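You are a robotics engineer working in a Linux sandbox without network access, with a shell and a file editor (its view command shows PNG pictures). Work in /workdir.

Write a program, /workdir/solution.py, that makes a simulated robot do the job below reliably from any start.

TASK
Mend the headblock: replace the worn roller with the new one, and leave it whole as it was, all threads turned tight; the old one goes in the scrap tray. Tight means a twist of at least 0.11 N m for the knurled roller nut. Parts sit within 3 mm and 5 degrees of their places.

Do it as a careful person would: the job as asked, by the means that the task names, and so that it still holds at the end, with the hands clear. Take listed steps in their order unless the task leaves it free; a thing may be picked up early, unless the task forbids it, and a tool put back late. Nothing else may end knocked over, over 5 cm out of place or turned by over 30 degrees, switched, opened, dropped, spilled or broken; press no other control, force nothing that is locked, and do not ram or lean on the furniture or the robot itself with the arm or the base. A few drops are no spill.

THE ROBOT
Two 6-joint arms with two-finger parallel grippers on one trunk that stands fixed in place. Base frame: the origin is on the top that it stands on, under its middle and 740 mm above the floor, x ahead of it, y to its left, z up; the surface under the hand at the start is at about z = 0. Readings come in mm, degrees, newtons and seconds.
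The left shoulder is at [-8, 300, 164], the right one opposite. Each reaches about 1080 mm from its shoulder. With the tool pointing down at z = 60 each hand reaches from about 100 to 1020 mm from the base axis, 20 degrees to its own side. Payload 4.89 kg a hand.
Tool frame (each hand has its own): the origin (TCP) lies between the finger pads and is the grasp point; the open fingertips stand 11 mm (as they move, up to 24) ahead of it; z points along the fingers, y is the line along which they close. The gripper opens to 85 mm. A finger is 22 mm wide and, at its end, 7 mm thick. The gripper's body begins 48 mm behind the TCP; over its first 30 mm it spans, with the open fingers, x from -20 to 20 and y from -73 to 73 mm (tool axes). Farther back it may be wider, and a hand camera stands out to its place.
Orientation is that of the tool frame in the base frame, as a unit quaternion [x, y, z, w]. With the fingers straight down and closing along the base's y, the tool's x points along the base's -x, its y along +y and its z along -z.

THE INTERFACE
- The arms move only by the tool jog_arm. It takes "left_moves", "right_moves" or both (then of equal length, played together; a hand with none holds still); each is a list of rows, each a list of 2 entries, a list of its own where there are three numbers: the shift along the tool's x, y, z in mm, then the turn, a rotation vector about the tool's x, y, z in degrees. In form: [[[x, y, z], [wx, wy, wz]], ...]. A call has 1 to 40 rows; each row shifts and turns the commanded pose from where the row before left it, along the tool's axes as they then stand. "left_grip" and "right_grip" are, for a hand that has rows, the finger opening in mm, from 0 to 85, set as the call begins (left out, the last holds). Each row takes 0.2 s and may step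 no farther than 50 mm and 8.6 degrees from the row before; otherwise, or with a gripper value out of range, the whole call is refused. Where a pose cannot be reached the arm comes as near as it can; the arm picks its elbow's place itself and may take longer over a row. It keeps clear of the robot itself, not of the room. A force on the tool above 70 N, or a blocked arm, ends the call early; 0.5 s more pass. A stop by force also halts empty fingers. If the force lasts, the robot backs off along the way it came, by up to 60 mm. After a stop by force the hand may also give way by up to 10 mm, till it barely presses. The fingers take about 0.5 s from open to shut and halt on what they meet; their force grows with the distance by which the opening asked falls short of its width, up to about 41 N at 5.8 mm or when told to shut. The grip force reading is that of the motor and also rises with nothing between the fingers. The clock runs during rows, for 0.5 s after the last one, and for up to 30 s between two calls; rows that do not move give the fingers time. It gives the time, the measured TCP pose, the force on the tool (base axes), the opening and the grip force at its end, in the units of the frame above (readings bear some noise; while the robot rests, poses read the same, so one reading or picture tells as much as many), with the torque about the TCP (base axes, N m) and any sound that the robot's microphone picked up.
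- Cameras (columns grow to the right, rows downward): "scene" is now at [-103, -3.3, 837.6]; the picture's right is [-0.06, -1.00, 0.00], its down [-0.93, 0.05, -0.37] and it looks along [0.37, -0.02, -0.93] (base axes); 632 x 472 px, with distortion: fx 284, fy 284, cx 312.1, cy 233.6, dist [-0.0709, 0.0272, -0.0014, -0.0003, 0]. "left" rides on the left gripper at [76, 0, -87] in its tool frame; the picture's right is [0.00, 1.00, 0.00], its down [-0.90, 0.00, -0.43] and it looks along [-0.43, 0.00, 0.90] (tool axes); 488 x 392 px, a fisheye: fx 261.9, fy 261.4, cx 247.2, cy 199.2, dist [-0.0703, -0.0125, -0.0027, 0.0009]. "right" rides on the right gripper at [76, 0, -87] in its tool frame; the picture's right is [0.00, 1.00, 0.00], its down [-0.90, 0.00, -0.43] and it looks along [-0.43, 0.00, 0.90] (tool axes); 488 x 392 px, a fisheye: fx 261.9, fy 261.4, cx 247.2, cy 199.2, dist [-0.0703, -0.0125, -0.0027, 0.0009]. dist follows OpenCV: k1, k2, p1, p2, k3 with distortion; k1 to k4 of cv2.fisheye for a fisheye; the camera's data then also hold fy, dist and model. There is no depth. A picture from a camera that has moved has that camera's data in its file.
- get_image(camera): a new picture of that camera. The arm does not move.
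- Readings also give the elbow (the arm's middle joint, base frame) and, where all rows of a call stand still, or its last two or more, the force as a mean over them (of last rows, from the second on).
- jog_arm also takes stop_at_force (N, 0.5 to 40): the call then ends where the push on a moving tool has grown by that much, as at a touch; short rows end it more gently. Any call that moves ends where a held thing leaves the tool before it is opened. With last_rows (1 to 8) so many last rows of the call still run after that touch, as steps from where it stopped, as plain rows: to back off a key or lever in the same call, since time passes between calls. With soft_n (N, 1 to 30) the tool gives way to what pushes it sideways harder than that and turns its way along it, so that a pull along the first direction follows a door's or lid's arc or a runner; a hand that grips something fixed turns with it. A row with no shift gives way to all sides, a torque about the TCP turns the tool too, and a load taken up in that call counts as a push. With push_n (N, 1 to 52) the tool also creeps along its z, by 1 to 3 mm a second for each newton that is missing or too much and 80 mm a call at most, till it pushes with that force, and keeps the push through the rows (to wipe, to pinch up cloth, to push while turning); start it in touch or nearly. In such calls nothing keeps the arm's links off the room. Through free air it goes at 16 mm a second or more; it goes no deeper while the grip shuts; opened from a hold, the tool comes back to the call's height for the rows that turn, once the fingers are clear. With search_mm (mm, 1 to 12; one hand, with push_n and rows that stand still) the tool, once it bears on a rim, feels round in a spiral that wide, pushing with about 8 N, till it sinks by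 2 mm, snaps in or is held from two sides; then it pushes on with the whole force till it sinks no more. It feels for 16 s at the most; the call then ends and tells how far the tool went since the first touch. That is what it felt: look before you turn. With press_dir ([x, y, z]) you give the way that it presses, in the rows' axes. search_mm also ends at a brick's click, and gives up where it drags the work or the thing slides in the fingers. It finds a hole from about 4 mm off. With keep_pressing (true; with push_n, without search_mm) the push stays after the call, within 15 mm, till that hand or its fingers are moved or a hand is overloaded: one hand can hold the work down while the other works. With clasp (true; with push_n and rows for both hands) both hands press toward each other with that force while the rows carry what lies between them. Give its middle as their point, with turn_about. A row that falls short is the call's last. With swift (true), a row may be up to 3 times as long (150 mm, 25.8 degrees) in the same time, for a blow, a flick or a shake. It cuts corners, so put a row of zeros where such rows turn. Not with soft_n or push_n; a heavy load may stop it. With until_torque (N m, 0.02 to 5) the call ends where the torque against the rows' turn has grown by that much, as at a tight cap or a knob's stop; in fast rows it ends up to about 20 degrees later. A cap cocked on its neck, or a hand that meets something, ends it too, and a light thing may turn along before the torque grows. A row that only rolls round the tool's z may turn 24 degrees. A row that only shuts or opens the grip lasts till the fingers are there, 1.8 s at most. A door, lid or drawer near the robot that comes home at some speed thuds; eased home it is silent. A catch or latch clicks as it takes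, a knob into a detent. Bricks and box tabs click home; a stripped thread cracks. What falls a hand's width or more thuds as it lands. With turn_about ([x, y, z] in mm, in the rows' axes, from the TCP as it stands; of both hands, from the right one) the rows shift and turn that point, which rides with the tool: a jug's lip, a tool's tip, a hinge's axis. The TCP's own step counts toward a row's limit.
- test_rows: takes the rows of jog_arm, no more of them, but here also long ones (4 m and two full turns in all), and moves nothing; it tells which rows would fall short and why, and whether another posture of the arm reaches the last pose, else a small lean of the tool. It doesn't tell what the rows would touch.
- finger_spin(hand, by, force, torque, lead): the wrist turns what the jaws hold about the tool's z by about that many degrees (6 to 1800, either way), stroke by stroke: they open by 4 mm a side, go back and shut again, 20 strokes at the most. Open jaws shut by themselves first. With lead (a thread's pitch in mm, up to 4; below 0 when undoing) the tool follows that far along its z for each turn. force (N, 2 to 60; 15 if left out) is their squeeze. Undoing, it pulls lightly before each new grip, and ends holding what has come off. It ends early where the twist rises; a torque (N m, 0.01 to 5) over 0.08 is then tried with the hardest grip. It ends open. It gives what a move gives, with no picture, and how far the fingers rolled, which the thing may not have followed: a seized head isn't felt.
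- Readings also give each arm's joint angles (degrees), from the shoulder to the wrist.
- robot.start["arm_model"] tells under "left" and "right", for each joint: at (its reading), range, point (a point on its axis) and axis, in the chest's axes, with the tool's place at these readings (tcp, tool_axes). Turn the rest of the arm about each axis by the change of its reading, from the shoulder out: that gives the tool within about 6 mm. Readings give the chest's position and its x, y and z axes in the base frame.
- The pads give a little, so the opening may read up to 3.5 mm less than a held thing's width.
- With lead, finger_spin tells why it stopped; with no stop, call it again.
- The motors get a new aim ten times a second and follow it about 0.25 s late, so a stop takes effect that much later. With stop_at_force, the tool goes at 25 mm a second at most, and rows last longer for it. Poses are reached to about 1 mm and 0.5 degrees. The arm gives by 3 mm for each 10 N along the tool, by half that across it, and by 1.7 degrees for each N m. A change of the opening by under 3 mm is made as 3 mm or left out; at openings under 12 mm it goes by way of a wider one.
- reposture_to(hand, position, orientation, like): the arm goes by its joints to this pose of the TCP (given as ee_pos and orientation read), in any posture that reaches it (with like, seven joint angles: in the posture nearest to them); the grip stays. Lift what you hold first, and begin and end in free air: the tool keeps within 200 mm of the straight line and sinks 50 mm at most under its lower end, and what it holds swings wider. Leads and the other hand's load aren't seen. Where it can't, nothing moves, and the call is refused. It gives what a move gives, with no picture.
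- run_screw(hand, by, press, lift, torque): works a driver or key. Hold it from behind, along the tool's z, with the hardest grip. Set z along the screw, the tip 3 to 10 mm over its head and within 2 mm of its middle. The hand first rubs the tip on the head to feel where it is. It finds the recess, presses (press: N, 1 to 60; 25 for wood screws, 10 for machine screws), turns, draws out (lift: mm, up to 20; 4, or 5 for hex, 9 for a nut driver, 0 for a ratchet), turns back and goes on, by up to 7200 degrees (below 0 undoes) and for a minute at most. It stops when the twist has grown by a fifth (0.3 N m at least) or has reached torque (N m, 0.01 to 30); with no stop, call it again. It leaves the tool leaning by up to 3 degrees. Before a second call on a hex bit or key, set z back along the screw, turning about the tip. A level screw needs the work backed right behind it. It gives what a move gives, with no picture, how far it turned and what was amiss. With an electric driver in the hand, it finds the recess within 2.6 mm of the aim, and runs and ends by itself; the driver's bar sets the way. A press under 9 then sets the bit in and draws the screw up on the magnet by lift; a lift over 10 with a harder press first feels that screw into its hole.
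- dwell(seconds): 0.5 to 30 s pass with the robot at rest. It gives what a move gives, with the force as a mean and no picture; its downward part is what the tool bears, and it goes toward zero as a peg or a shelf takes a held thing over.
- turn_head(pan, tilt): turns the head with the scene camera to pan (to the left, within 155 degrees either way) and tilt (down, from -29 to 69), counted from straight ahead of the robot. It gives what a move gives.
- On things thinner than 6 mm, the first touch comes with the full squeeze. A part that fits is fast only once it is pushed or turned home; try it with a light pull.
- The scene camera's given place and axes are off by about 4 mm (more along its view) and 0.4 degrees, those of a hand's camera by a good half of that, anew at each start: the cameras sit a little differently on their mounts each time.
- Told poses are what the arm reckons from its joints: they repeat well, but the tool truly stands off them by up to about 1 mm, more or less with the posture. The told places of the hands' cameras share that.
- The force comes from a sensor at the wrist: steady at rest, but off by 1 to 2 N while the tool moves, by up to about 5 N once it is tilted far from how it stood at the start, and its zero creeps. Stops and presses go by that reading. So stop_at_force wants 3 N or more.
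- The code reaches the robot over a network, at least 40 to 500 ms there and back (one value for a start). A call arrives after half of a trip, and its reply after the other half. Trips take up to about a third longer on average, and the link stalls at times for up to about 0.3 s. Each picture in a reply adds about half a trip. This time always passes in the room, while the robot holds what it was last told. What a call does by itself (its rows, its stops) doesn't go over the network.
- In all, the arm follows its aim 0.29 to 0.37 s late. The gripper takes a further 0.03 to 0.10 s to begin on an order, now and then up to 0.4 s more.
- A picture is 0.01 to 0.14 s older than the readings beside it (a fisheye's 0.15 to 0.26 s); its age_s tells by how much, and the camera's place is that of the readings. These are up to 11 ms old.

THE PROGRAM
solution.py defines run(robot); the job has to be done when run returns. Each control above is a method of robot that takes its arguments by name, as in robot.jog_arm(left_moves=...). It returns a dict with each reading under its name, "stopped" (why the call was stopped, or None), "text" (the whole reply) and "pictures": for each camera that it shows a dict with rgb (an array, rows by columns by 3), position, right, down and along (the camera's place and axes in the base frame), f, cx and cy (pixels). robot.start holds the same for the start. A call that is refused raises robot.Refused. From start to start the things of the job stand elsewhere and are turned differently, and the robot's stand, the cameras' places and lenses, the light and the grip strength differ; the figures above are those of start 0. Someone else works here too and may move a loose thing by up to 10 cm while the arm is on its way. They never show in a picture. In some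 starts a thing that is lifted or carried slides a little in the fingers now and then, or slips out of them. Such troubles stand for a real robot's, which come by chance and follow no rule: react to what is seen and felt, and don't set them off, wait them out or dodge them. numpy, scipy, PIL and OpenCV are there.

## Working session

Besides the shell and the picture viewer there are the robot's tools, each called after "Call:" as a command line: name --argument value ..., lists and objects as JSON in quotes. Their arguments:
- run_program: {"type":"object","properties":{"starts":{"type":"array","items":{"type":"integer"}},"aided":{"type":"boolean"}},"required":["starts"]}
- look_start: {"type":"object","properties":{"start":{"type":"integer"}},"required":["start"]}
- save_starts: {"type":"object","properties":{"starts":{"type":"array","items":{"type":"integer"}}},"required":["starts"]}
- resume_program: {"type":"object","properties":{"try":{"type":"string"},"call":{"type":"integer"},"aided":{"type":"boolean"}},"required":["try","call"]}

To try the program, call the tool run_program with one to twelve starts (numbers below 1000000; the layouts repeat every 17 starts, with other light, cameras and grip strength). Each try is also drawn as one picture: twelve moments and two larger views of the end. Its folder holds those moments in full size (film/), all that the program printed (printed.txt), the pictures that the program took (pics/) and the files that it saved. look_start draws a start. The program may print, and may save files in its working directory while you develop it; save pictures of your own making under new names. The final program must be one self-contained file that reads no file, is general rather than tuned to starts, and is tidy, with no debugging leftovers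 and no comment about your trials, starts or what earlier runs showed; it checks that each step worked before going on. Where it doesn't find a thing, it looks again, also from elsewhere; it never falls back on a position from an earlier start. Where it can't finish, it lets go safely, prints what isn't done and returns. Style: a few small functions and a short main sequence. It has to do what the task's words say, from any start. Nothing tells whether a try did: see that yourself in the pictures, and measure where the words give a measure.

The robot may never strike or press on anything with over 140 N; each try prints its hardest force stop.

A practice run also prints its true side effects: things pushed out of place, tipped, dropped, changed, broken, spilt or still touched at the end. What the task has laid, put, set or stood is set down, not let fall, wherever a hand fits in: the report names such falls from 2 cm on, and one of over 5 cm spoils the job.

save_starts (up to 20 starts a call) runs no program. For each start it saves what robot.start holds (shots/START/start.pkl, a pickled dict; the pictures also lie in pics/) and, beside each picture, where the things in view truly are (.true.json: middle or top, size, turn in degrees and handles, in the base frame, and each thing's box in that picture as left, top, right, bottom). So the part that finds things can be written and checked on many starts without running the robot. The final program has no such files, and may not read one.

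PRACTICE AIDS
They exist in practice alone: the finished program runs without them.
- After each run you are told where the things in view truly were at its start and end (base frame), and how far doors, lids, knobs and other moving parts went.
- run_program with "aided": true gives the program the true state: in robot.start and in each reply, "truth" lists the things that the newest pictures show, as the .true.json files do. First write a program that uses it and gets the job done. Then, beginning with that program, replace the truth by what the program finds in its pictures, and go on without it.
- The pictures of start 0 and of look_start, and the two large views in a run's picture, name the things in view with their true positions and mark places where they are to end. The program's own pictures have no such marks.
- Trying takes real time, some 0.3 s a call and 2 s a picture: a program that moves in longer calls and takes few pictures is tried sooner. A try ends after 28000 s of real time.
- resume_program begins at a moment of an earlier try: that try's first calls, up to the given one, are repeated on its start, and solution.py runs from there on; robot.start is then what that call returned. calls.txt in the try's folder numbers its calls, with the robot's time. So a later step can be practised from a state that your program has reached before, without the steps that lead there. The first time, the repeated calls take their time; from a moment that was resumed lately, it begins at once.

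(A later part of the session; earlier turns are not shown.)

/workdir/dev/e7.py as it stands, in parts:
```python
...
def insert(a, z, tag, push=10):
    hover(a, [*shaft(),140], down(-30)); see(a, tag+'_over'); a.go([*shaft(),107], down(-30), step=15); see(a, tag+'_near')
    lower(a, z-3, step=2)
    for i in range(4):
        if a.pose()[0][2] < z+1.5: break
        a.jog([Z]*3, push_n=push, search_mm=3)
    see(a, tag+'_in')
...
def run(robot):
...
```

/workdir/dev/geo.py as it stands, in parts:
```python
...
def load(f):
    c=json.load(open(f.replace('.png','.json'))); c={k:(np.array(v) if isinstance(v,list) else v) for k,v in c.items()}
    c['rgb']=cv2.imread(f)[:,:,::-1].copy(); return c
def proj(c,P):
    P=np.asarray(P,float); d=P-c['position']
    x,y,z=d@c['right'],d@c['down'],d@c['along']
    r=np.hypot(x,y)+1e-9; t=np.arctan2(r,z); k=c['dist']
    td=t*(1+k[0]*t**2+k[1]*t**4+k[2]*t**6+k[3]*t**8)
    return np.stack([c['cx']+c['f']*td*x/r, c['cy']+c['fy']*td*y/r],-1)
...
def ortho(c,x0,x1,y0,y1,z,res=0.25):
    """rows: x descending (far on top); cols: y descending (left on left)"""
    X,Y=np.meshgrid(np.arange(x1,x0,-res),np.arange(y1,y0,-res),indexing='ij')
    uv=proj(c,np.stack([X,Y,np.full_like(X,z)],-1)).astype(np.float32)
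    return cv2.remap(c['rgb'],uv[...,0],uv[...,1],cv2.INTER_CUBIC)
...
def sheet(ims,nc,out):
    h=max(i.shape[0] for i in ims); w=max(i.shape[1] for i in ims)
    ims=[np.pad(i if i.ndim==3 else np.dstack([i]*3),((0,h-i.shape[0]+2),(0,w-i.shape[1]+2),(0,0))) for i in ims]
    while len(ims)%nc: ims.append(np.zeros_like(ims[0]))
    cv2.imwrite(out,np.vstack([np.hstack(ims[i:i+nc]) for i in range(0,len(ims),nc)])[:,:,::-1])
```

Call:
run_program --starts '[20,30,17,19,21,22]' --aided true

```text
start 20: the program ran to its end; ended at 326 s after 83 calls; force stops 0; side effects: none; picture: runs/008_start20/film.png
truly, at the start (base frame, mm): new roller middle [121.0, 148.0, 17.0], turned -97.0 degrees; roller spacer middle [203.0, -208.0, 59.0], turned -90.0 degrees; head cover middle [213.0, -170.0, 95.0], turned -90.0 degrees; worn roller middle [203.0, -208.0, 46.0], turned -90.0 degrees; scrap tray top [243.0, 142.0, 19.0], turned -37.0 degrees; crew t-shirt middle [509.0, 40.0, 11.0], its own corners (two of the hem, then the upper outer ends) [[389.0, 16.0, 11.0], [389.0, 83.0, 8.0], [480.0, 112.0, 9.0], [477.0, -33.0, 11.0]], the middle of its top edge [385.0, 39.0, 7.0], 26% lying open; headblock leaflet middle [502.0, -336.0, 133.0], turned -72.0 degrees; headblock middle [215.0, -170.0, 56.0], turned -90.0 degrees; scrap tray middle [243.0, 142.0, 28.0], turned -37.0 degrees
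truly, at the end (base frame, mm): new roller middle [121.0, 148.0, 17.0], turned -97.0 degrees; roller spacer middle [350.0, 65.0, 5.0], turned -150.0 degrees; knurled roller nut middle [349.0, 11.0, 7.0], turned -148.0 degrees; head cover middle [398.0, 260.0, 8.0], turned -90.0 degrees; worn roller middle [243.0, 141.0, 27.0], turned -150.0 degrees; scrap tray top [243.0, 142.0, 19.0], turned -37.0 degrees; scrap tray middle [243.0, 142.0, 28.0], turned -37.0 degrees; headblock board middle [215.0, 0.0, 8.0], turned -90.0 degrees; headblock middle [214.0, -170.0, 56.0], turned -90.0 degrees; crew t-shirt middle [509.0, 40.0, 11.0], its own corners (two of the hem, then the upper outer ends) [[389.0, 16.0, 11.0], [389.0, 83.0, 8.0], [480.0, 112.0, 9.0], [477.0, -33.0, 11.0]], the middle of its top edge [385.0, 39.0, 7.0], 26% lying open
cover [ 213. -170.]
jog t 27.8 [213.7, -170.3, 109.3] F [-0.3, 0.2, 2.7] w 54.0 37.6 ['heard: pop']
lifted t 31.0 [214.1, -170.5, 159.4] F [0.4, 0.6, -0.7] w 54.0 37.4 []
jog t 37.9 [398.8, 260.0, 22.4] F [0.4, 0.2, 0.6] w 54.0 38.3 ['stopped in row 11 (left hand): the force on the tool changed by as much as was asked; the commanded pose now l']
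spin t 131.7 [203.1, -208.7, 93.7] F [-0.3, 0.5, -0.6] w 38.4 0.1 ['fingers rolled: -841.0', 'strokes: 7']
spin t 194.1 [203.2, -208.2, 96.3] F [-0.5, 0.3, 0.1] w 38.4 0.2 ['fingers rolled: -720.0', 'strokes: 5']
spin t 254.1 [202.7, -207.5, 103.9] F [-0.1, 0.4, -0.8] w 25.6 37.9 ['fingers rolled: -720.0', 'strokes: 5', 'stopped: it has come off its thread and is still held']
jog t 265.0 [349.6, 10.4, 27.6] F [0.0, -0.3, 0.5] w 25.6 38.3 ['stopped in row 8 (left hand): the force on the tool changed by as much as was asked; the commanded pose now li']
spacer [ 202. -208.]
lifted t 276.6 [202.2, -207.9, 129.6] F [-0.3, -0.3, -0.3] w 21.6 38.0 []
jog t 282.5 [350.3, 64.7, 26.0] F [-0.4, 0.1, -0.3] w 21.6 38.3 ['stopped in row 9 (left hand): the force on the tool changed by as much as was asked; the commanded pose now li']
worn [ 202. -208.]
lifted t 294.7 [202.3, -207.5, 116.8] F [-0.1, -0.1, -1.6] w 33.5 38.1 []
jog t 301.9 [243.7, 141.2, 48.1] F [0.2, 0.4, 0.7] w 33.5 37.3 ['stopped in row 9 (left hand): the force on the tool changed by as much as was asked; the commanded pose now li']

start 30: the program ran to its end; ended at 336 s after 83 calls; force stops 0; side effects: none; picture: runs/008_start30/film.png
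truly, at the start (base frame, mm): new roller middle [131.0, 126.0, 17.0], turned -42.0 degrees; head cover middle [213.0, -170.0, 95.0], turned -90.0 degrees; worn roller middle [203.0, -208.0, 46.0], turned -90.0 degrees; scrap tray top [263.0, 175.0, 19.0], turned -82.0 degrees; headblock leaflet middle [481.0, -329.0, 133.0], turned -97.0 degrees; crew t-shirt middle [509.0, 40.0, 11.0], its own corners (two of the hem, then the upper outer ends) [[389.0, 16.0, 11.0], [389.0, 83.0, 8.0], [480.0, 112.0, 9.0], [477.0, -33.0, 11.0]], the middle of its top edge [385.0, 39.0, 7.0], 26% lying open
truly, at the end (base frame, mm): new roller middle [130.0, 126.0, 17.0], turned -42.0 degrees; roller spacer middle [351.0, 65.0, 5.0], turned -150.0 degrees; knurled roller nut middle [349.0, 10.0, 7.0], turned -148.0 degrees; head cover middle [401.0, 260.0, 8.0], turned -90.0 degrees; worn roller middle [264.0, 174.0, 27.0], turned -150.0 degrees; scrap tray top [263.0, 175.0, 19.0], turned -82.0 degrees; scrap tray middle [263.0, 175.0, 28.0], turned -82.0 degrees; headblock board middle [215.0, 0.0, 8.0], turned -90.0 degrees; headblock middle [214.0, -170.0, 56.0], turned -90.0 degrees; crew t-shirt middle [509.0, 40.0, 11.0], its own corners (two of the hem, then the upper outer ends) [[389.0, 16.0, 11.0], [389.0, 83.0, 8.0], [480.0, 112.0, 9.0], [477.0, -33.0, 11.0]], the middle of its top edge [385.0, 39.0, 7.0], 27% lying open
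cover [ 213. -170.]
jog t 34.0 [213.6, -170.0, 138.9] F [0.2, -0.3, -1.1] w 53.9 31.7 ['heard: pop']
lifted t 35.0 [212.5, -169.7, 160.1] F [0.1, 0.3, -0.9] w 53.9 31.8 []
jog t 42.2 [400.8, 259.1, 22.6] F [-0.4, 0.5, 2.7] w 53.9 31.4 ['stopped in row 11 (left hand): the force on the tool changed by as much as was asked; the commanded pose now l']
spin t 137.2 [202.7, -207.6, 94.0] F [0.3, -0.1, -0.1] w 38.5 0.2 ['fingers rolled: -841.0', 'strokes: 7']
spin t 199.7 [202.5, -207.6, 96.6] F [0.2, 0.2, 0.3] w 38.5 0.1 ['fingers rolled: -720.0', 'strokes: 5']
spin t 258.9 [202.2, -207.3, 103.9] F [0.3, -0.4, -0.5] w 25.5 31.9 ['fingers rolled: -720.0', 'strokes: 5', 'stopped: it has come off its thread and is still held']
jog t 270.5 [349.2, 10.2, 27.5] F [0.1, -0.3, 1.0] w 25.5 32.0 ['stopped in row 10 (left hand): the force on the tool changed by as much as was asked; the commanded pose now l']
spacer [ 202. -208.]
lifted t 283.4 [202.3, -207.5, 130.2] F [-0.1, -0.2, -0.3] w 21.7 31.7 []
jog t 289.8 [350.8, 65.0, 26.1] F [0.0, 0.0, 1.2] w 21.7 31.3 ['stopped in row 10 (left hand): the force on the tool changed by as much as was asked; the commanded pose now l']
worn [ 202. -208.]
lifted t 303.4 [202.0, -207.5, 116.4] F [0.1, -0.1, -0.5] w 33.6 31.7 []
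jog t 311.3 [264.2, 174.4, 47.5] F [0.6, -0.1, 0.7] w 33.6 32.2 ['stopped in row 9 (left hand): the force on the tool changed by as much as was asked; the commanded pose now li']

start 17: the program ran to its end; ended at 602 s after 168 calls; force stops 1, the hardest at 82 N; side effects: none; picture: runs/008_start17/film.png
truly, at the start (base frame, mm): new roller middle [276.0, 106.0, 23.0], turned 67.0 degrees; head cover middle [213.0, -170.0, 95.0], turned -90.0 degrees; worn roller middle [203.0, -208.0, 46.0], turned -90.0 degrees; scrap tray top [203.0, 202.0, 19.0], turned 78.0 degrees; headblock leaflet middle [416.0, -326.0, 133.0], turned -93.0 degrees; headblock middle [215.0, -170.0, 56.0], turned -90.0 degrees; crew t-shirt middle [509.0, 40.0, 11.0], its own corners (two of the hem, then the upper outer ends) [[389.0, 16.0, 11.0], [389.0, 83.0, 8.0], [480.0, 112.0, 9.0], [477.0, -33.0, 11.0]], the middle of its top edge [385.0, 39.0, 7.0], 26% lying open; headblock board middle [215.0, 0.0, 8.0], turned -90.0 degrees; scrap tray middle [203.0, 202.0, 28.0], turned 78.0 degrees
truly, at the end (base frame, mm): new roller middle [209.0, -221.0, 62.0], turned -120.0 degrees; roller spacer middle [208.0, -221.0, 75.0], turned -82.0 degrees; knurled roller nut middle [234.0, -205.0, 48.0], turned -83.0 degrees; head cover middle [430.0, 280.0, 27.0], turned -91.0 degrees; worn roller middle [209.0, -221.0, 46.0], turned -100.0 degrees; scrap tray top [203.0, 203.0, 19.0], turned 78.0 degrees; headblock middle [222.0, -183.0, 56.0], turned -92.0 degrees; headblock board middle [215.0, 0.0, 8.0], turned -90.0 degrees; headblock leaflet middle [416.0, -326.0, 133.0], turned -93.0 degrees; crew t-shirt middle [509.0, 40.0, 11.0], its own corners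 (two of the hem, then the upper outer ends) [[389.0, 16.0, 11.0], [389.0, 83.0, 8.0], [480.0, 112.0, 9.0], [477.0, -33.0, 11.0]], the middle of its top edge [385.0, 39.0, 7.0], 26% lying open; scrap tray middle [203.0, 203.0, 28.0], turned 78.0 degrees
 at 82 N']
spin t 570.8 [192.6, -217.2, 104.1] F [-0.3, -0.1, 0.4] w 0.0 32.6 ['stops so far: 1, the hardest at 82 N', 'fingers rolled: 0.0', 'strokes: 0', 'stopped: the jaws are shut, and hold nothing']
jog t 572.3 [197.7, -221.8, 140.2] F [0.0, -0.2, -0.1] w 49.9 0.1 ['stops so far: 1, the hardest at 82 N']
{'name': 'knurled roller nut', 'centre': [221.0, -205.0, 48.0], 'size': [26.0, 26.0, 13.0], 'yaw': -77.0, 'tilt': 108, 'foot_top_z': [32.0, 65.0]}
jog t 576.8 [400.5, 261.0, 82.6] F [0.0, -0.3, 0.5] w 68.1 0.1 ['stops so far: 1, the hardest at 82 N']
cover2 [401. 261.]
jog t 578.5 [401.4, 261.0, 40.5] F [-0.3, -0.3, 0.2] w 68.1 0.0 ['stops so far: 1, the hardest at 82 N']
jog t 580.3 [401.9, 260.8, 32.8] F [-1.1, -0.2, 2.7] w 68.1 0.0 ['stops so far: 1, the hardest at 82 N', 'stopped in row 6 (left hand): the force on the tool changed by as much as was asked; the commanded pose now li']
jog t 581.7 [402.2, 260.9, 35.2] F [-2.0, 0.1, 7.9] w 0.0 34.2 ['stops so far: 1, the hardest at 82 N']
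jog t 584.0 [401.4, 261.0, 62.8] F [-0.2, -0.2, -0.2] w 0.0 34.6 ['stops so far: 1, the hardest at 82 N']
jog t 585.0 [402.0, 260.8, 84.8] F [-0.4, -0.2, -0.4] w 0.0 34.2 ['stops so far: 1, the hardest at 82 N']
lifted t 585.0 [402.0, 260.8, 84.8] F [-0.4, -0.2, -0.4] w 0.0 34.2 ['stops so far: 1, the hardest at 82 N']
jog t 589.4 [207.8, -183.9, 140.0] F [0.1, 0.4, 0.3] w 0.0 34.7 ['stops so far: 1, the hardest at 82 N']
jog t 590.8 [208.4, -183.9, 122.5] F [-0.3, -0.2, 0.6] w 0.0 33.9 ['stops so far: 1, the hardest at 82 N']
jog t 596.3 [208.5, -183.9, 98.8] F [-0.3, -0.5, 0.5] w 0.0 34.4 ['stops so far: 1, the hardest at 82 N']
jog t 598.1 [208.6, -184.2, 76.6] F [-3.0, 5.4, 17.0] w 0.0 34.6 ['stops so far: 1, the hardest at 82 N']
push t 598.1 [208.6, -184.2, 76.6] F [-3.0, 5.4, 17.0] w 0.0 34.6 ['stops so far: 1, the hardest at 82 N']
jog t 600.2 [208.4, -184.2, 76.4] F [-0.2, -0.5, 0.4] w 69.9 0.0 ['stops so far: 1, the hardest at 82 N']
jog t 601.8 [208.9, -183.6, 153.9] F [-0.4, -0.6, -0.3] w 84.8 0.1 ['stops so far: 1, the hardest at 82 N']
MOVED final {'name': 'headblock', 'centre': [222.0, -183.0, 56.0], 'size': [250.0, 130.0, 81.0], 'yaw': -92.0, 'tilt': 0, 'foot_top_z': [15.0, 96.0]}
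{'name': 'head cover', 'centre': [430.0, 280.0, 27.0], 'size': [190.0, 54.0, 16.0], 'yaw': -91.0, 'tilt': 90, 'foot_top_z': [0.0, 54.0]} {'name': 'headblock', 'centre': [222.0, -183.0, 56.0], 'size': [250.0, 130.0, 81.0], 'yaw': -92.0, 'tilt': 0, 'foot_top_z': [15.0, 96.0]}

start 19: the program ran to its end; ended at 636 s after 158 calls; force stops 0; side effects: none; picture: runs/008_start19/film.png
truly, at the start (base frame, mm): new roller middle [274.0, 105.0, 23.0], turned -98.0 degrees; head cover middle [213.0, -170.0, 95.0], turned -90.0 degrees; worn roller middle [203.0, -208.0, 46.0], turned -90.0 degrees; scrap tray top [158.0, 149.0, 19.0], turned -76.0 degrees; headblock leaflet middle [454.0, -286.0, 133.0], turned -96.0 degrees; crew t-shirt middle [509.0, 40.0, 11.0], its own corners (two of the hem, then the upper outer ends) [[389.0, 16.0, 11.0], [389.0, 83.0, 8.0], [480.0, 112.0, 9.0], [477.0, -33.0, 11.0]], the middle of its top edge [385.0, 39.0, 7.0], 26% lying open; headblock middle [215.0, -170.0, 56.0], turned -90.0 degrees
truly, at the end (base frame, mm): head cover middle [212.0, -169.0, 95.0], turned -90.0 degrees; worn roller middle [158.0, 150.0, 27.0], turned -150.0 degrees; scrap tray top [158.0, 149.0, 19.0], turned -76.0 degrees; headblock middle [214.0, -169.0, 56.0], turned -90.0 degrees; headblock board middle [215.0, 0.0, 8.0], turned -90.0 degrees; headblock leaflet middle [454.0, -286.0, 133.0], turned -96.0 degrees; scrap tray middle [158.0, 149.0, 28.0], turned -76.0 degrees; crew t-shirt middle [509.0, 40.0, 11.0], its own corners (two of the hem, then the upper outer ends) [[389.0, 16.0, 11.0], [389.0, 83.0, 8.0], [480.0, 112.0, 9.0], [477.0, -33.0, 11.0]], the middle of its top edge [385.0, 39.0, 7.0], 26%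 lying open
4.0, 105.1, 92.5] F [0.2, -0.2, -0.9] w 33.5 30.7 []
jog t 378.4 [202.6, -208.5, 90.3] F [-0.2, -0.2, 0.6] w 33.5 30.6 ['stopped in row 12 (left hand): the force on the tool changed by as much as was asked; the commanded pose now l']
jog t 387.4 [203.4, -208.2, 65.0] F [-0.5, 0.4, 0.5] w 33.5 30.6 ['the left tool went since the first touch: [0.7, 0.4, -25.7]', 'stopped in row 3 (left hand): it sank and bears again, or is held from two sides; the commanded pose is now th']
spacer2 [350.  65.]
lifted t 404.4 [349.7, 64.7, 76.3] F [0.3, 0.4, -0.8] w 21.6 30.8 []
jog t 414.2 [203.1, -207.6, 89.4] F [-0.2, 0.3, 0.5] w 21.6 30.9 ['stopped in row 13 (left hand): the force on the tool changed by as much as was asked; the commanded pose now l']
jog t 417.4 [203.2, -207.9, 79.7] F [0.1, 0.2, 1.4] w 21.6 31.0 ['the left tool went since the first touch: [0.0, -0.3, -9.6]', 'stopped in row 3 (left hand): it sank and bears again, or is held from two sides; the commanded pose is now th']
nut2 [350.  11.]
lifted t 434.7 [349.6, 10.8, 77.3] F [-0.2, 0.1, -0.5] w 25.5 30.7 []
jog t 443.4 [202.8, -207.8, 98.4] F [-0.2, 0.3, 0.2] w 25.5 30.2 ['stopped in row 7 (left hand): the force on the tool changed by as much as was asked; the commanded pose now li']
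spin t 509.7 [202.2, -207.8, 94.2] F [-0.2, 0.4, -0.2] w 38.5 0.1 ['fingers rolled: 1080.0', 'strokes: 7']
spin t 573.5 [202.5, -207.7, 90.7] F [-0.2, -0.2, -0.2] w 38.5 0.1 ['fingers rolled: 910.0', 'strokes: 6']
spin t 599.2 [202.4, -207.5, 90.2] F [0.0, -0.2, -0.5] w 38.5 0.1 ['fingers rolled: 127.0', 'strokes: 3', 'stopped: the twist at the wrist rose to the torque asked for']
{'name': 'knurled roller nut', 'centre': [202.0, -207.0, 70.0], 'size': [26.0, 26.0, 13.0], 'yaw': -87.0, 'tilt': 0, 'foot_top_z': [64.0, 77.0]}
cover2 [400. 261.]
lifted t 619.0 [400.4, 260.9, 71.1] F [-0.4, -0.2, -1.9] w 54.1 30.5 []
jog t 629.7 [212.4, -169.3, 110.3] F [0.1, -0.3, 1.0] w 54.1 30.0 ['stopped in row 17 (left hand): the force on the tool changed by as much as was asked; the commanded pose now l']
jog t 631.7 [212.4, -169.1, 108.9] F [-3.5, 7.1, 28.0] w 54.1 31.4 ['heard: snap']
push t 631.7 [212.4, -169.1, 108.9] F [-3.5, 7.1, 28.0] w 54.1 31.4 ['heard: snap']
{'name': 'head cover', 'centre': [212.0, -169.0, 95.0], 'size': [190.0, 54.0, 16.0], 'yaw': -90.0, 'tilt': 0, 'foot_top_z': [87.0, 103.0]} {'name': 'headblock', 'centre': [214.0, -169.0, 56.0], 'size': [250.0, 130.0, 81.0], 'yaw': -90.0, 'tilt': 0, 'foot_top_z': [15.0, 96.0]}

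start 21: the program ran to its end; ended at 523 s after 167 calls; force stops 1, the hardest at 73 N; side effects: none; picture: runs/008_start21/film.png
truly, at the start (base frame, mm): new roller middle [145.0, 130.0, 23.0], turned 23.0 degrees; head cover middle [213.0, -120.0, 95.0], turned -90.0 degrees; worn roller middle [203.0, -158.0, 46.0], turned -90.0 degrees; scrap tray top [265.0, 209.0, 19.0], turned -148.0 degrees; headblock leaflet middle [474.0, -297.0, 133.0], turned -77.0 degrees; crew t-shirt middle [509.0, 90.0, 11.0], its own corners (two of the hem, then the upper outer ends) [[389.0, 66.0, 11.0], [389.0, 133.0, 8.0], [480.0, 162.0, 9.0], [477.0, 17.0, 11.0]], the middle of its top edge [385.0, 88.0, 7.0], 26% lying open; scrap tray middle [265.0, 209.0, 28.0], turned -148.0 degrees
truly, at the end (base frame, mm): new roller middle [211.0, -166.0, 62.0], turned -135.0 degrees; roller spacer middle [211.0, -167.0, 75.0], turned -84.0 degrees; knurled roller nut middle [235.0, -148.0, 50.0], turned -90.0 degrees; head cover middle [82.0, -129.0, 9.0], turned -94.0 degrees; worn roller middle [211.0, -167.0, 46.0], turned -90.0 degrees; scrap tray top [250.0, 209.0, 19.0], turned -148.0 degrees; headblock middle [221.0, -128.0, 56.0], turned -87.0 degrees; headblock board middle [215.0, 50.0, 8.0], turned -90.0 degrees; headblock leaflet middle [474.0, -297.0, 133.0], turned -77.0 degrees; scrap tray middle [250.0, 209.0, 28.0], turned -148.0 degrees; crew t-shirt middle [509.0, 90.0, 11.0], its own corners (two of the hem, then the upper outer ends) [[389.0, 66.0, 11.0], [389.0, 133.0, 8.0], [480.0, 162.0, 9.0], [477.0, 17.0, 11.0]], the middle of its top edge [385.0, 88.0, 7.0], 26% lying open
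tops so far: 1, the hardest at 73 N', 'stopped in row 3 (left hand): it sank and bears again, or is held from two sides; the commanded pose is now th']
spin t 497.8 [209.0, -160.3, 93.9] F [0.5, -0.1, 0.9] w 33.5 15.1 ['stops so far: 1, the hardest at 73 N', 'fingers rolled: 0.0', 'strokes: 0', 'stopped: the jaws are shut, and hold nothing']
jog t 499.4 [211.1, -166.7, 140.0] F [0.2, 0.1, -0.2] w 49.7 0.1 ['stops so far: 1, the hardest at 73 N']
{'name': 'knurled roller nut', 'centre': [235.0, -148.0, 50.0], 'size': [26.0, 26.0, 13.0], 'yaw': -90.0, 'tilt': 118, 'foot_top_z': [34.0, 66.0]}
jog t 503.4 [401.0, 309.6, 83.3] F [0.2, 0.5, -0.1] w 67.6 0.1 ['stops so far: 1, the hardest at 73 N']
cover2 [402. 309.]
jog t 504.7 [402.1, 309.1, 40.0] F [0.2, 0.4, 0.2] w 67.6 0.1 ['stops so far: 1, the hardest at 73 N']
jog t 506.6 [402.6, 309.1, 22.6] F [-0.6, -0.4, -0.4] w 67.6 0.2 ['stops so far: 1, the hardest at 73 N']
jog t 508.3 [402.6, 309.1, 22.6] F [-0.2, 0.0, 0.3] w 54.0 32.7 ['stops so far: 1, the hardest at 73 N']
jog t 510.3 [402.2, 308.9, 52.0] F [-0.1, 0.1, -1.2] w 54.0 32.2 ['stops so far: 1, the hardest at 73 N']
jog t 511.2 [403.0, 309.0, 72.7] F [-0.3, -0.1, -1.0] w 54.0 32.7 ['stops so far: 1, the hardest at 73 N']
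lifted t 511.2 [403.0, 309.0, 72.7] F [-0.3, -0.1, -1.0] w 54.0 32.7 ['stops so far: 1, the hardest at 73 N']
jog t 515.0 [217.4, -127.1, 140.3] F [-0.2, -0.1, -0.5] w 54.0 32.6 ['stops so far: 1, the hardest at 73 N']
jog t 516.1 [219.6, -128.0, 122.9] F [-0.2, -0.3, -0.7] w 54.0 32.9 ['stops so far: 1, the hardest at 73 N']
jog t 518.4 [219.6, -128.0, 118.7] F [-0.8, 0.6, 1.8] w 54.0 32.5 ['stops so far: 1, the hardest at 73 N', 'stopped in row 9 (left hand): the force on the tool changed by as much as was asked; the commanded pose now li']
jog t 520.1 [219.5, -128.2, 118.3] F [-4.4, 7.3, 28.5] w 54.0 32.7 ['stops so far: 1, the hardest at 73 N']
push t 520.1 [219.5, -128.2, 118.3] F [-4.4, 7.3, 28.5] w 54.0 32.7 ['stops so far: 1, the hardest at 73 N']
jog t 522.0 [219.4, -128.1, 118.3] F [-0.1, -0.2, 0.1] w 70.5 0.3 ['stops so far: 1, the hardest at 73 N']
jog t 523.3 [219.6, -128.5, 147.3] F [0.1, 0.1, -0.8] w 85.2 0.0 ['stops so far: 1, the hardest at 73 N']
{'name': 'head cover', 'centre': [81.0, -129.0, 10.0], 'size': [190.0, 54.0, 16.0], 'yaw': -94.0, 'tilt': 4, 'foot_top_z': [0.0, 20.0]} {'name': 'headblock', 'centre': [221.0, -128.0, 56.0], 'size': [250.0, 130.0, 81.0], 'yaw': -87.0, 'tilt': 0, 'foot_top_z': [15.0, 96.0]}

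start 22: the program ran to its end; ended at 604 s after 158 calls; force stops 0; side effects: none; picture: runs/008_start22/film.png
truly, at the start (base frame, mm): new roller middle [188.0, 69.0, 23.0], turned -54.0 degrees; head cover middle [213.0, -170.0, 95.0], turned -90.0 degrees; worn roller middle [203.0, -208.0, 46.0], turned -90.0 degrees; scrap tray top [275.0, 177.0, 19.0], turned 159.0 degrees; headblock leaflet middle [525.0, -279.0, 133.0], turned -89.0 degrees; crew t-shirt middle [509.0, 40.0, 11.0], its own corners (two of the hem, then the upper outer ends) [[389.0, 16.0, 11.0], [389.0, 83.0, 8.0], [480.0, 112.0, 9.0], [477.0, -33.0, 11.0]], the middle of its top edge [385.0, 39.0, 7.0], 26% lying open; headblock middle [215.0, -170.0, 56.0], turned -90.0 degrees
truly, at the end (base frame, mm): new roller middle [202.0, -207.0, 46.0], turned 5.0 degrees; head cover middle [212.0, -169.0, 95.0], turned -90.0 degrees; worn roller middle [274.0, 178.0, 27.0], turned -150.0 degrees; scrap tray top [275.0, 177.0, 19.0], turned 159.0 degrees; headblock middle [214.0, -169.0, 56.0], turned -90.0 degrees; headblock board middle [215.0, 0.0, 8.0], turned -90.0 degrees; headblock leaflet middle [525.0, -279.0, 133.0], turned -89.0 degrees; scrap tray middle [275.0, 177.0, 28.0], turned 159.0 degrees; crew t-shirt middle [509.0, 40.0, 11.0], its own corners (two of the hem, then the upper outer ends) [[389.0, 16.0, 11.0], [389.0, 83.0, 8.0], [480.0, 112.0, 9.0], [477.0, -33.0, 11.0]], the middle of its top edge [385.0, 39.0, 7.0], 26% lying open
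.5, 68.9, 92.0] F [0.5, -0.2, -1.3] w 33.5 35.4 []
jog t 356.0 [203.0, -208.5, 91.0] F [0.7, 0.3, 0.1] w 33.5 35.8 ['stopped in row 12 (left hand): the force on the tool changed by as much as was asked; the commanded pose now l']
jog t 363.4 [203.0, -207.8, 65.3] F [-0.4, 0.0, 1.2] w 33.5 35.7 ['the left tool went since the first touch: [0.2, 0.7, -25.6]', 'stopped in row 3 (left hand): it sank and bears again, or is held from two sides; the commanded pose is now th']
spacer2 [350.  66.]
lifted t 378.3 [349.8, 65.7, 75.4] F [-0.4, 0.5, -1.5] w 21.6 35.7 []
jog t 386.6 [203.5, -207.2, 89.4] F [0.4, -0.5, 0.1] w 21.6 35.5 ['stopped in row 12 (left hand): the force on the tool changed by as much as was asked; the commanded pose now l']
jog t 392.8 [203.1, -207.7, 79.8] F [-0.2, -1.0, 1.3] w 21.6 35.6 ['the left tool went since the first touch: [-0.5, -0.2, -9.7]', 'stopped in row 3 (left hand): it sank and bears again, or is held from two sides; the commanded pose is now th']
nut2 [350.  10.]
lifted t 407.4 [349.5, 9.5, 77.6] F [-0.3, 0.5, -1.2] w 25.7 35.9 []
jog t 414.6 [203.2, -207.8, 98.5] F [-0.1, -0.3, 0.8] w 25.7 35.5 ['stopped in row 6 (left hand): the force on the tool changed by as much as was asked; the commanded pose now li']
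spin t 482.3 [202.7, -207.5, 94.0] F [-0.4, 0.3, -0.4] w 38.3 0.1 ['fingers rolled: 1080.0', 'strokes: 7']
spin t 546.0 [202.3, -207.6, 91.2] F [-0.1, 0.2, -0.2] w 38.3 0.0 ['fingers rolled: 910.0', 'strokes: 6']
spin t 571.8 [202.5, -207.6, 90.7] F [-0.3, 0.4, -0.6] w 38.3 0.1 ['fingers rolled: 127.0', 'strokes: 3', 'stopped: the twist at the wrist rose to the torque asked for']
{'name': 'knurled roller nut', 'centre': [202.0, -207.0, 70.0], 'size': [26.0, 26.0, 13.0], 'yaw': -88.0, 'tilt': 0, 'foot_top_z': [64.0, 77.0]}
cover2 [398. 259.]
lifted t 589.8 [397.5, 258.8, 71.7] F [-0.7, 0.2, -1.0] w 54.0 35.3 []
jog t 598.2 [212.5, -169.7, 116.2] F [-0.1, -1.4, -0.2] w 54.0 36.0 ['stopped in row 11 (left hand): the force on the tool changed by as much as was asked; the commanded pose now l']
jog t 600.1 [212.7, -169.8, 108.2] F [-3.7, 1.7, 26.7] w 54.0 36.0 ['heard: snap']
push t 600.1 [212.7, -169.8, 108.2] F [-3.7, 1.7, 26.7] w 54.0 36.0 ['heard: snap']
{'name': 'head cover', 'centre': [212.0, -169.0, 95.0], 'size': [190.0, 54.0, 16.0], 'yaw': -90.0, 'tilt': 0, 'foot_top_z': [87.0, 103.0]} {'name': 'headblock', 'centre': [214.0, -169.0, 56.0], 'size': [250.0, 130.0, 81.0], 'yaw': -90.0, 'tilt': 0, 'foot_top_z': [15.0, 96.0]}
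```

```bash
cd /workdir; for s in 17 21; do echo == $s; grep -n -A9 '^spacer \[' runs/008_start$s/printed.txt | cut -c1-150; done; cat >> dev/geo.py <<'EOF'
def lp(run,tag):
    import glob
    d=glob.glob('/workdir/runs/*'+run)[-1] if not run.startswith('/') else run
    r=pickle.load(open(f'{d}/{tag}.pkl','rb')); c=dict(r['pictures']['left']); c['state']=r['state']
    t=r.get('truth',[]); t=t['things'] if isinstance(t,dict) else t
    c['truth']={o['name']:o for o in t if 'centre' in o}
    return c
def around(c,P,h=60,s=3):
    u,v=proj(c,np.array(P,float)); 
    im=cv2.getRectSubPix(np.ascontiguousarray(c['rgb']),(2*h,2*h),(float(u),float(v)))
    return cv2.resize(im,None,fx=s,fy=s,interpolation=cv2.INTER_CUBIC)
EOF
python3 -c "
import sys; sys.path.insert(0,'dev')
from geo import *
ims=[]
for r in ('008_start20','008_start30'):
    for t in ('survey0','new90','new0','new-90'):
        c=lp(r,t); ims.append(around(c,c['truth']['new roller']['centre'],50,3.2))
for r in ('008_start17','008_start21'):
    for t in ('worn_pre','worn_grip','worn_held','tray_pre'):
        c=lp(r,t); ims.append(cv2.resize(c['rgb'][120:320,147:347],(320,320)))
sheet(ims,4,'v/m0.png')
"
```

```text
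== 17
11:spacer [ 203. -208.]
12-jog t 291.2 [202.5, -207.6, 84.8] F [0.1, -0.8, 1.6] w 34.3 0.4 ['stopped in row 7 (left hand): the force on the tool changed by as much as was ask
13-lifted t 295.8 [203.6, -207.7, 135.4] F [-0.2, -0.7, -0.1] w 22.1 43.3 []
14-jog t 301.4 [349.6, 64.7, 31.1] F [0.3, 0.1, 1.3] w 22.1 43.7 ['stopped in row 6 (left hand): the force on the tool changed by as much as was asked
15-worn [ 203. -208.]
16-jog t 309.1 [202.9, -208.3, 85.4] F [0.3, -0.2, 2.1] w 42.4 0.2 ['stopped in row 3 (left hand): the force on the tool changed by as much as was ask
17-jog t 313.9 [202.2, -208.9, 136.3] F [-0.1, -0.6, -0.3] w 0.0 34.3 ['stopped in row 1 (left hand): the held thing left the tool; the commanded pose
18-lifted t 313.9 [202.2, -208.9, 136.3] F [-0.1, -0.6, -0.3] w 0.0 34.3 ['stopped in row 1 (left hand): the held thing left the tool; the commanded p
19-MOVED worn_held {'name': 'headblock', 'centre': [214.0, -182.0, 56.0], 'size': [250.0, 130.0, 81.0], 'yaw': -89.0, 'tilt': 0, 'foot_top_z': [15.0, 
20-new [276. 106.]
== 21
10:spacer [ 202. -158.]
11-jog t 272.3 [202.5, -158.6, 83.5] F [-0.2, 0.1, 1.2] w 34.5 0.3 ['stopped in row 6 (left hand): the force on the tool changed by as much as was ask
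12-lifted t 276.2 [202.3, -158.0, 134.0] F [-0.3, -0.5, 0.2] w 21.6 33.6 []
13-jog t 281.8 [350.1, 115.4, 29.3] F [-0.7, 0.1, 1.0] w 21.6 33.1 ['stopped in row 8 (left hand): the force on the tool changed by as much as was ask
14-worn [ 202. -158.]
15-jog t 288.7 [202.2, -158.0, 83.5] F [0.5, 0.0, 1.3] w 42.8 0.2 ['stopped in row 3 (left hand): the force on the tool changed by as much as was aske
16-jog t 292.2 [202.3, -158.7, 114.1] F [-0.3, -0.1, 0.5] w 0.0 26.5 ['stopped in row 6 (left hand): the held thing left the tool; the commanded pose 
17-lifted t 293.1 [202.2, -157.3, 133.9] F [-0.2, 0.2, -0.1] w 0.0 26.4 []
18-MOVED worn_held {'name': 'headblock', 'centre': [214.0, -126.0, 56.0], 'size': [250.0, 130.0, 81.0], 'yaw': -90.0, 'tilt': 0, 'foot_top_z': [15.0, 
19-MOVED tray_post {'name': 'scrap tray', 'centre': [250.0, 209.0, 28.0], 'size': [100.0, 80.0, 25.0], 'yaw': -148.0, 'tilt': 0, 'foot_top_z': [15.0, 
```

View /workdir/v/m0.png

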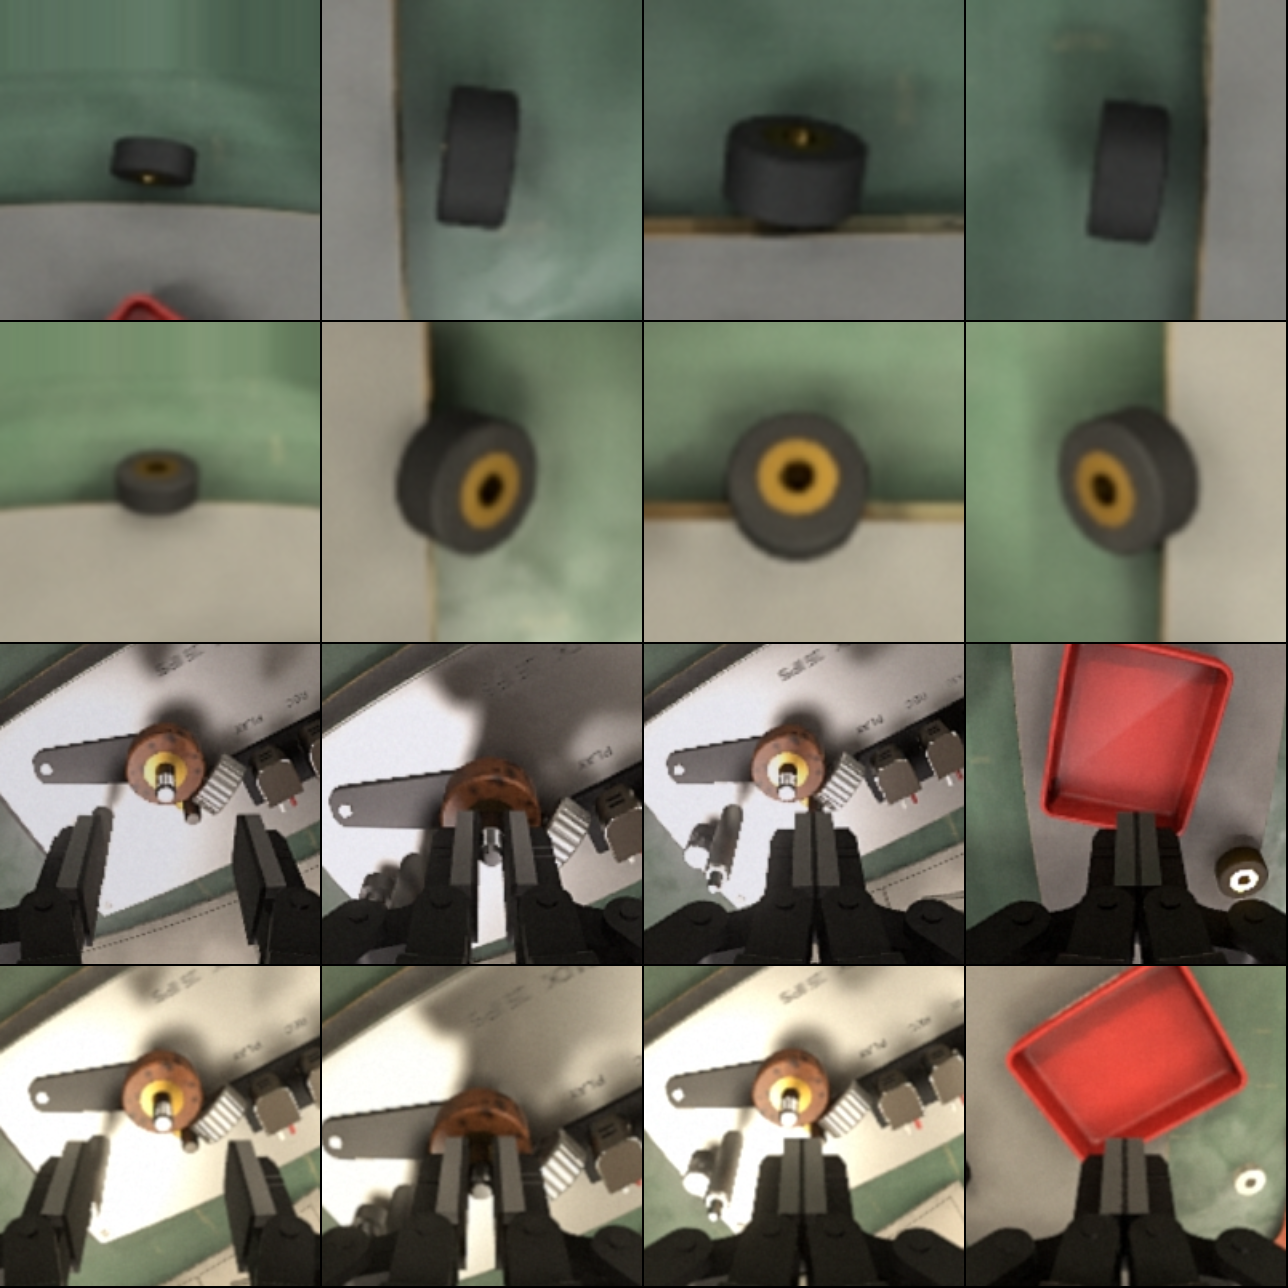

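```bash
cd /workdir; for s in 17 21; do echo == $s; sed -n 4,11p runs/008_start$s/printed.txt | cut -c1-200; done; python3 -c "
import sys; sys.path.insert(0,'dev')
from geo import *
ims=[]
for r in ('008_start17','008_start21','008_start19'):
    for t in ('open-30','nut_held','spacer_pre'):
        c=lp(r,t); ims.append(cv2.resize(c['rgb'][120:320,147:347],(400,400))); print(r,t,c['state']['left_ee_pos'],c['state']['left_grip_width'],{k:(v['centre'],v['tilt']) for k,v in c['truth'].items() if 'nut' in k or k=='headblock'})
sheet(ims,3,'v/m0.png')
"
```

```text
== 17
jog t 40.5 [400.8, 260.0, 21.9] F [0.0, 0.0, 0.3] w 54.1 42.9 ['stopped in row 10 (left hand): the force on the tool changed by as much as was asked; the commanded pose now l']
spin t 121.5 [202.4, -207.9, 92.9] F [-0.8, -0.1, 0.1] w 38.5 0.1 ['fingers rolled: -661.0', 'strokes: 6']
spin t 184.9 [202.6, -208.0, 95.7] F [-0.5, -0.3, 0.1] w 38.5 0.1 ['fingers rolled: -720.0', 'strokes: 5']
spin t 248.5 [202.5, -207.4, 97.7] F [0.1, -0.6, 0.0] w 38.5 0.0 ['fingers rolled: -720.0', 'strokes: 5']
spin t 266.5 [202.2, -208.1, 102.5] F [0.1, -0.9, -0.3] w 25.5 43.2 ['fingers rolled: -180.0', 'strokes: 2', 'stopped: it has come off its thread and is still held']
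jog t 279.5 [222.2, -178.9, 84.7] F [0.0, -0.8, 1.2] w 25.5 44.2 ['stopped in row 40 (left hand): the force on the tool changed by as much as was asked; the commanded pose now l']
jog t 281.0 [222.2, -178.9, 84.7] F [0.0, -0.7, 1.2] w 25.5 43.5 ['stopped in row 4 (left hand): the force on the tool changed by as much as was asked; the commanded pose now li']
spacer [ 203. -208.]
== 21
jog t 36.5 [402.3, 309.3, 22.4] F [-2.8, 0.0, 4.8] w 54.0 32.5 ['stopped in row 10 (left hand): the force on the tool changed by as much as was asked; the commanded pose now l']
spin t 127.3 [203.9, -157.9, 94.1] F [-0.1, -0.1, 0.3] w 38.4 0.1 ['fingers rolled: -841.0', 'strokes: 7']
spin t 203.8 [203.2, -157.6, 97.3] F [0.3, 0.2, 0.2] w 38.4 0.0 ['fingers rolled: -900.0', 'strokes: 6']
spin t 249.3 [202.9, -157.5, 104.0] F [-0.4, 1.0, -0.2] w 25.6 33.5 ['fingers rolled: -540.0', 'strokes: 4', 'stopped: it has come off its thread and is still held']
jog t 261.4 [224.6, -126.8, 86.2] F [0.7, 0.6, 1.2] w 25.6 32.5 ['stopped in row 39 (left hand): the force on the tool changed by as much as was asked; the commanded pose now l']
jog t 262.8 [224.6, -127.0, 85.9] F [0.4, 0.6, 0.9] w 25.6 33.4 ['stopped in row 4 (left hand): the force on the tool changed by as much as was asked; the commanded pose now li']
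spacer [ 202. -158.]
jog t 272.3 [202.5, -158.6, 83.5] F [-0.2, 0.1, 1.2] w 34.5 0.3 ['stopped in row 6 (left hand): the force on the tool changed by as much as was asked; the commanded pose now li']
008_start17 open-30 [203.7, -207.7, 140.2] 60.3 {'knurled roller nut': ([203.0, -208.0, 70.0], 0), 'headblock': ([215.0, -170.0, 56.0], 0)}
008_start17 nut_held [202.0, -207.7, 137.8] 25.5 {'knurled roller nut': ([202.0, -207.0, 118.0], 1), 'headblock': ([215.0, -170.0, 56.0], 0)}
008_start17 spacer_pre [202.6, -208.3, 139.6] 34.3 {'knurled roller nut': ([222.0, -191.0, 48.0], 108), 'headblock': ([215.0, -170.0, 56.0], 0)}
008_start21 open-30 [202.7, -158.4, 140.1] 60.5 {'knurled roller nut': ([203.0, -158.0, 70.0], 0), 'headblock': ([215.0, -120.0, 56.0], 0)}
008_start21 nut_held [203.5, -157.2, 138.9] 25.6 {'knurled roller nut': ([203.0, -157.0, 118.0], 2), 'headblock': ([214.0, -120.0, 56.0], 0)}
008_start21 spacer_pre [202.3, -157.7, 139.8] 34.5 {'knurled roller nut': ([223.0, -141.0, 48.0], 104), 'headblock': ([214.0, -120.0, 56.0], 0)}
008_start19 open-30 [202.9, -207.9, 141.2] 60.3 {'knurled roller nut': ([203.0, -208.0, 70.0], 0), 'headblock': ([215.0, -170.0, 56.0], 0)}
008_start19 nut_held [202.2, -207.3, 139.1] 25.5 {'knurled roller nut': ([203.0, -208.0, 118.0], 2), 'headblock': ([215.0, -170.0, 56.0], 0)}
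008_start19 spacer_pre [202.9, -208.5, 139.7] 34.3 {'knurled roller nut': ([350.0, 11.0, 7.0], 0), 'headblock': ([215.0, -170.0, 56.0], 0)}
```

View /workdir/v/m0.png

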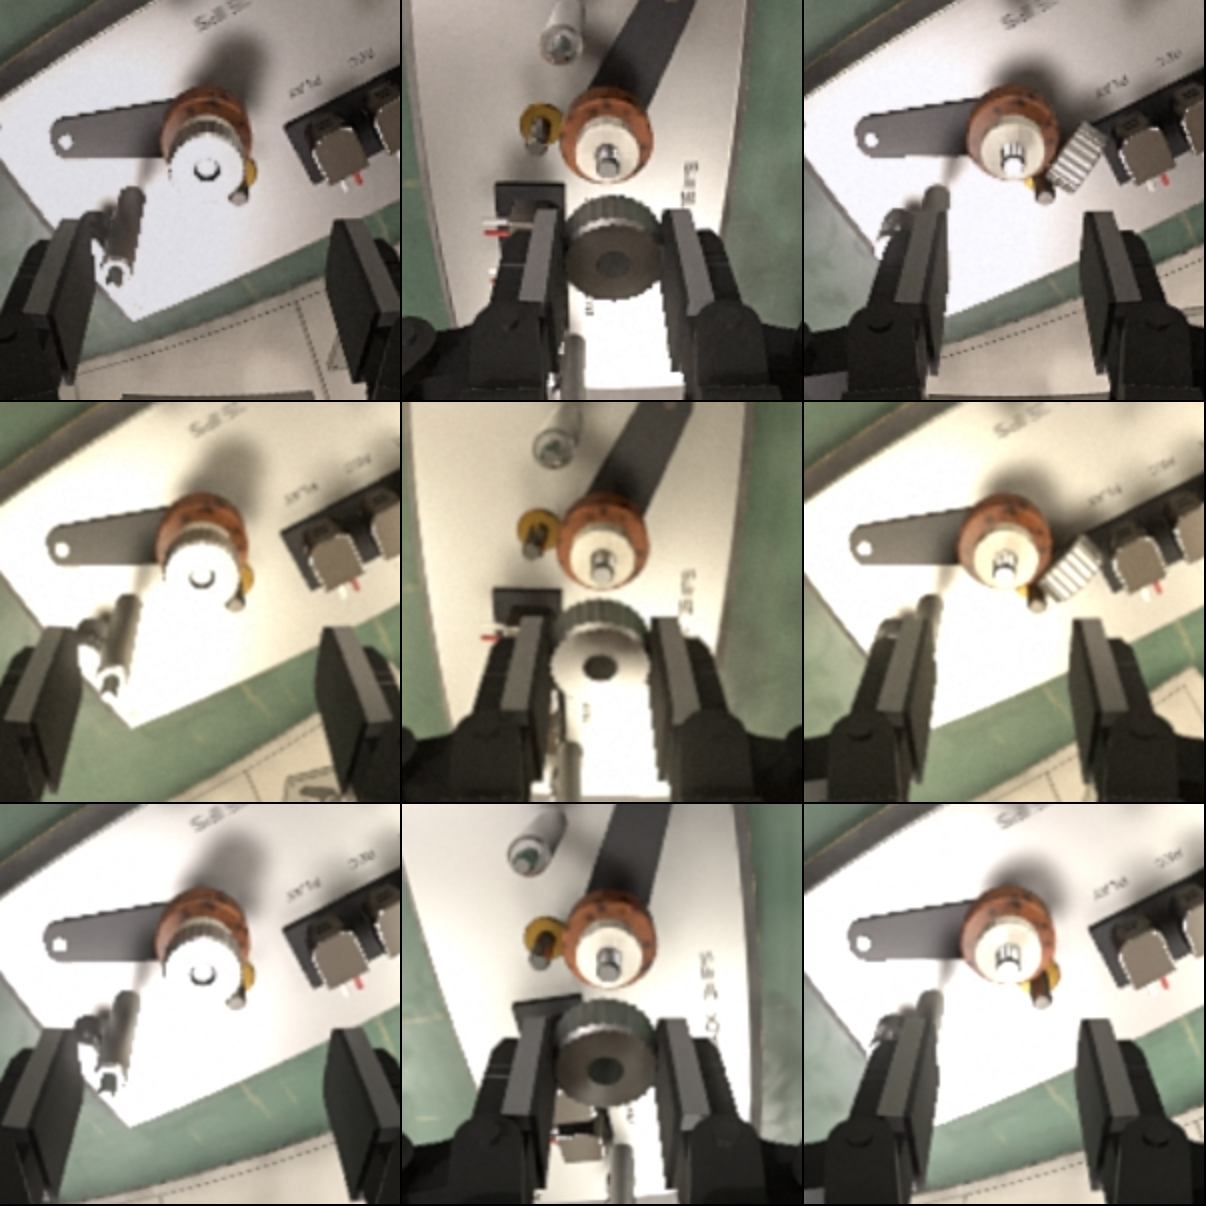

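```bash
cd /workdir; python3 -c "
import sys; sys.path.insert(0,'dev')
from geo import *
def grid(im,x0,x1,y0,y1,res):
    im=im.copy()
    for x in range(-60,61,10):
        for y in range(-130,131,10):
            cv2.circle(im,(int(round((y1-y)/res)),int(round((x1-x)/res))),1,(255,0,0) if x%50==0 and y%50==0 else (0,120,255),-1)
    return im
ims=[]
for r,t,z in (('008_start19','open-30',38),('008_start22','cal0',103),('008_start19','survey3',34)):
    c=lp(r,t); hb=c['truth']['headblock']['centre']
    ims.append(grid(ortho(c,hb[0]-72,hb[0]+72,hb[1]-135,hb[1]+135,z,0.25),-72,72,-135,135,0.25))
sheet(ims,1,'v/m0.png')
"
```

```text
(no output)
```

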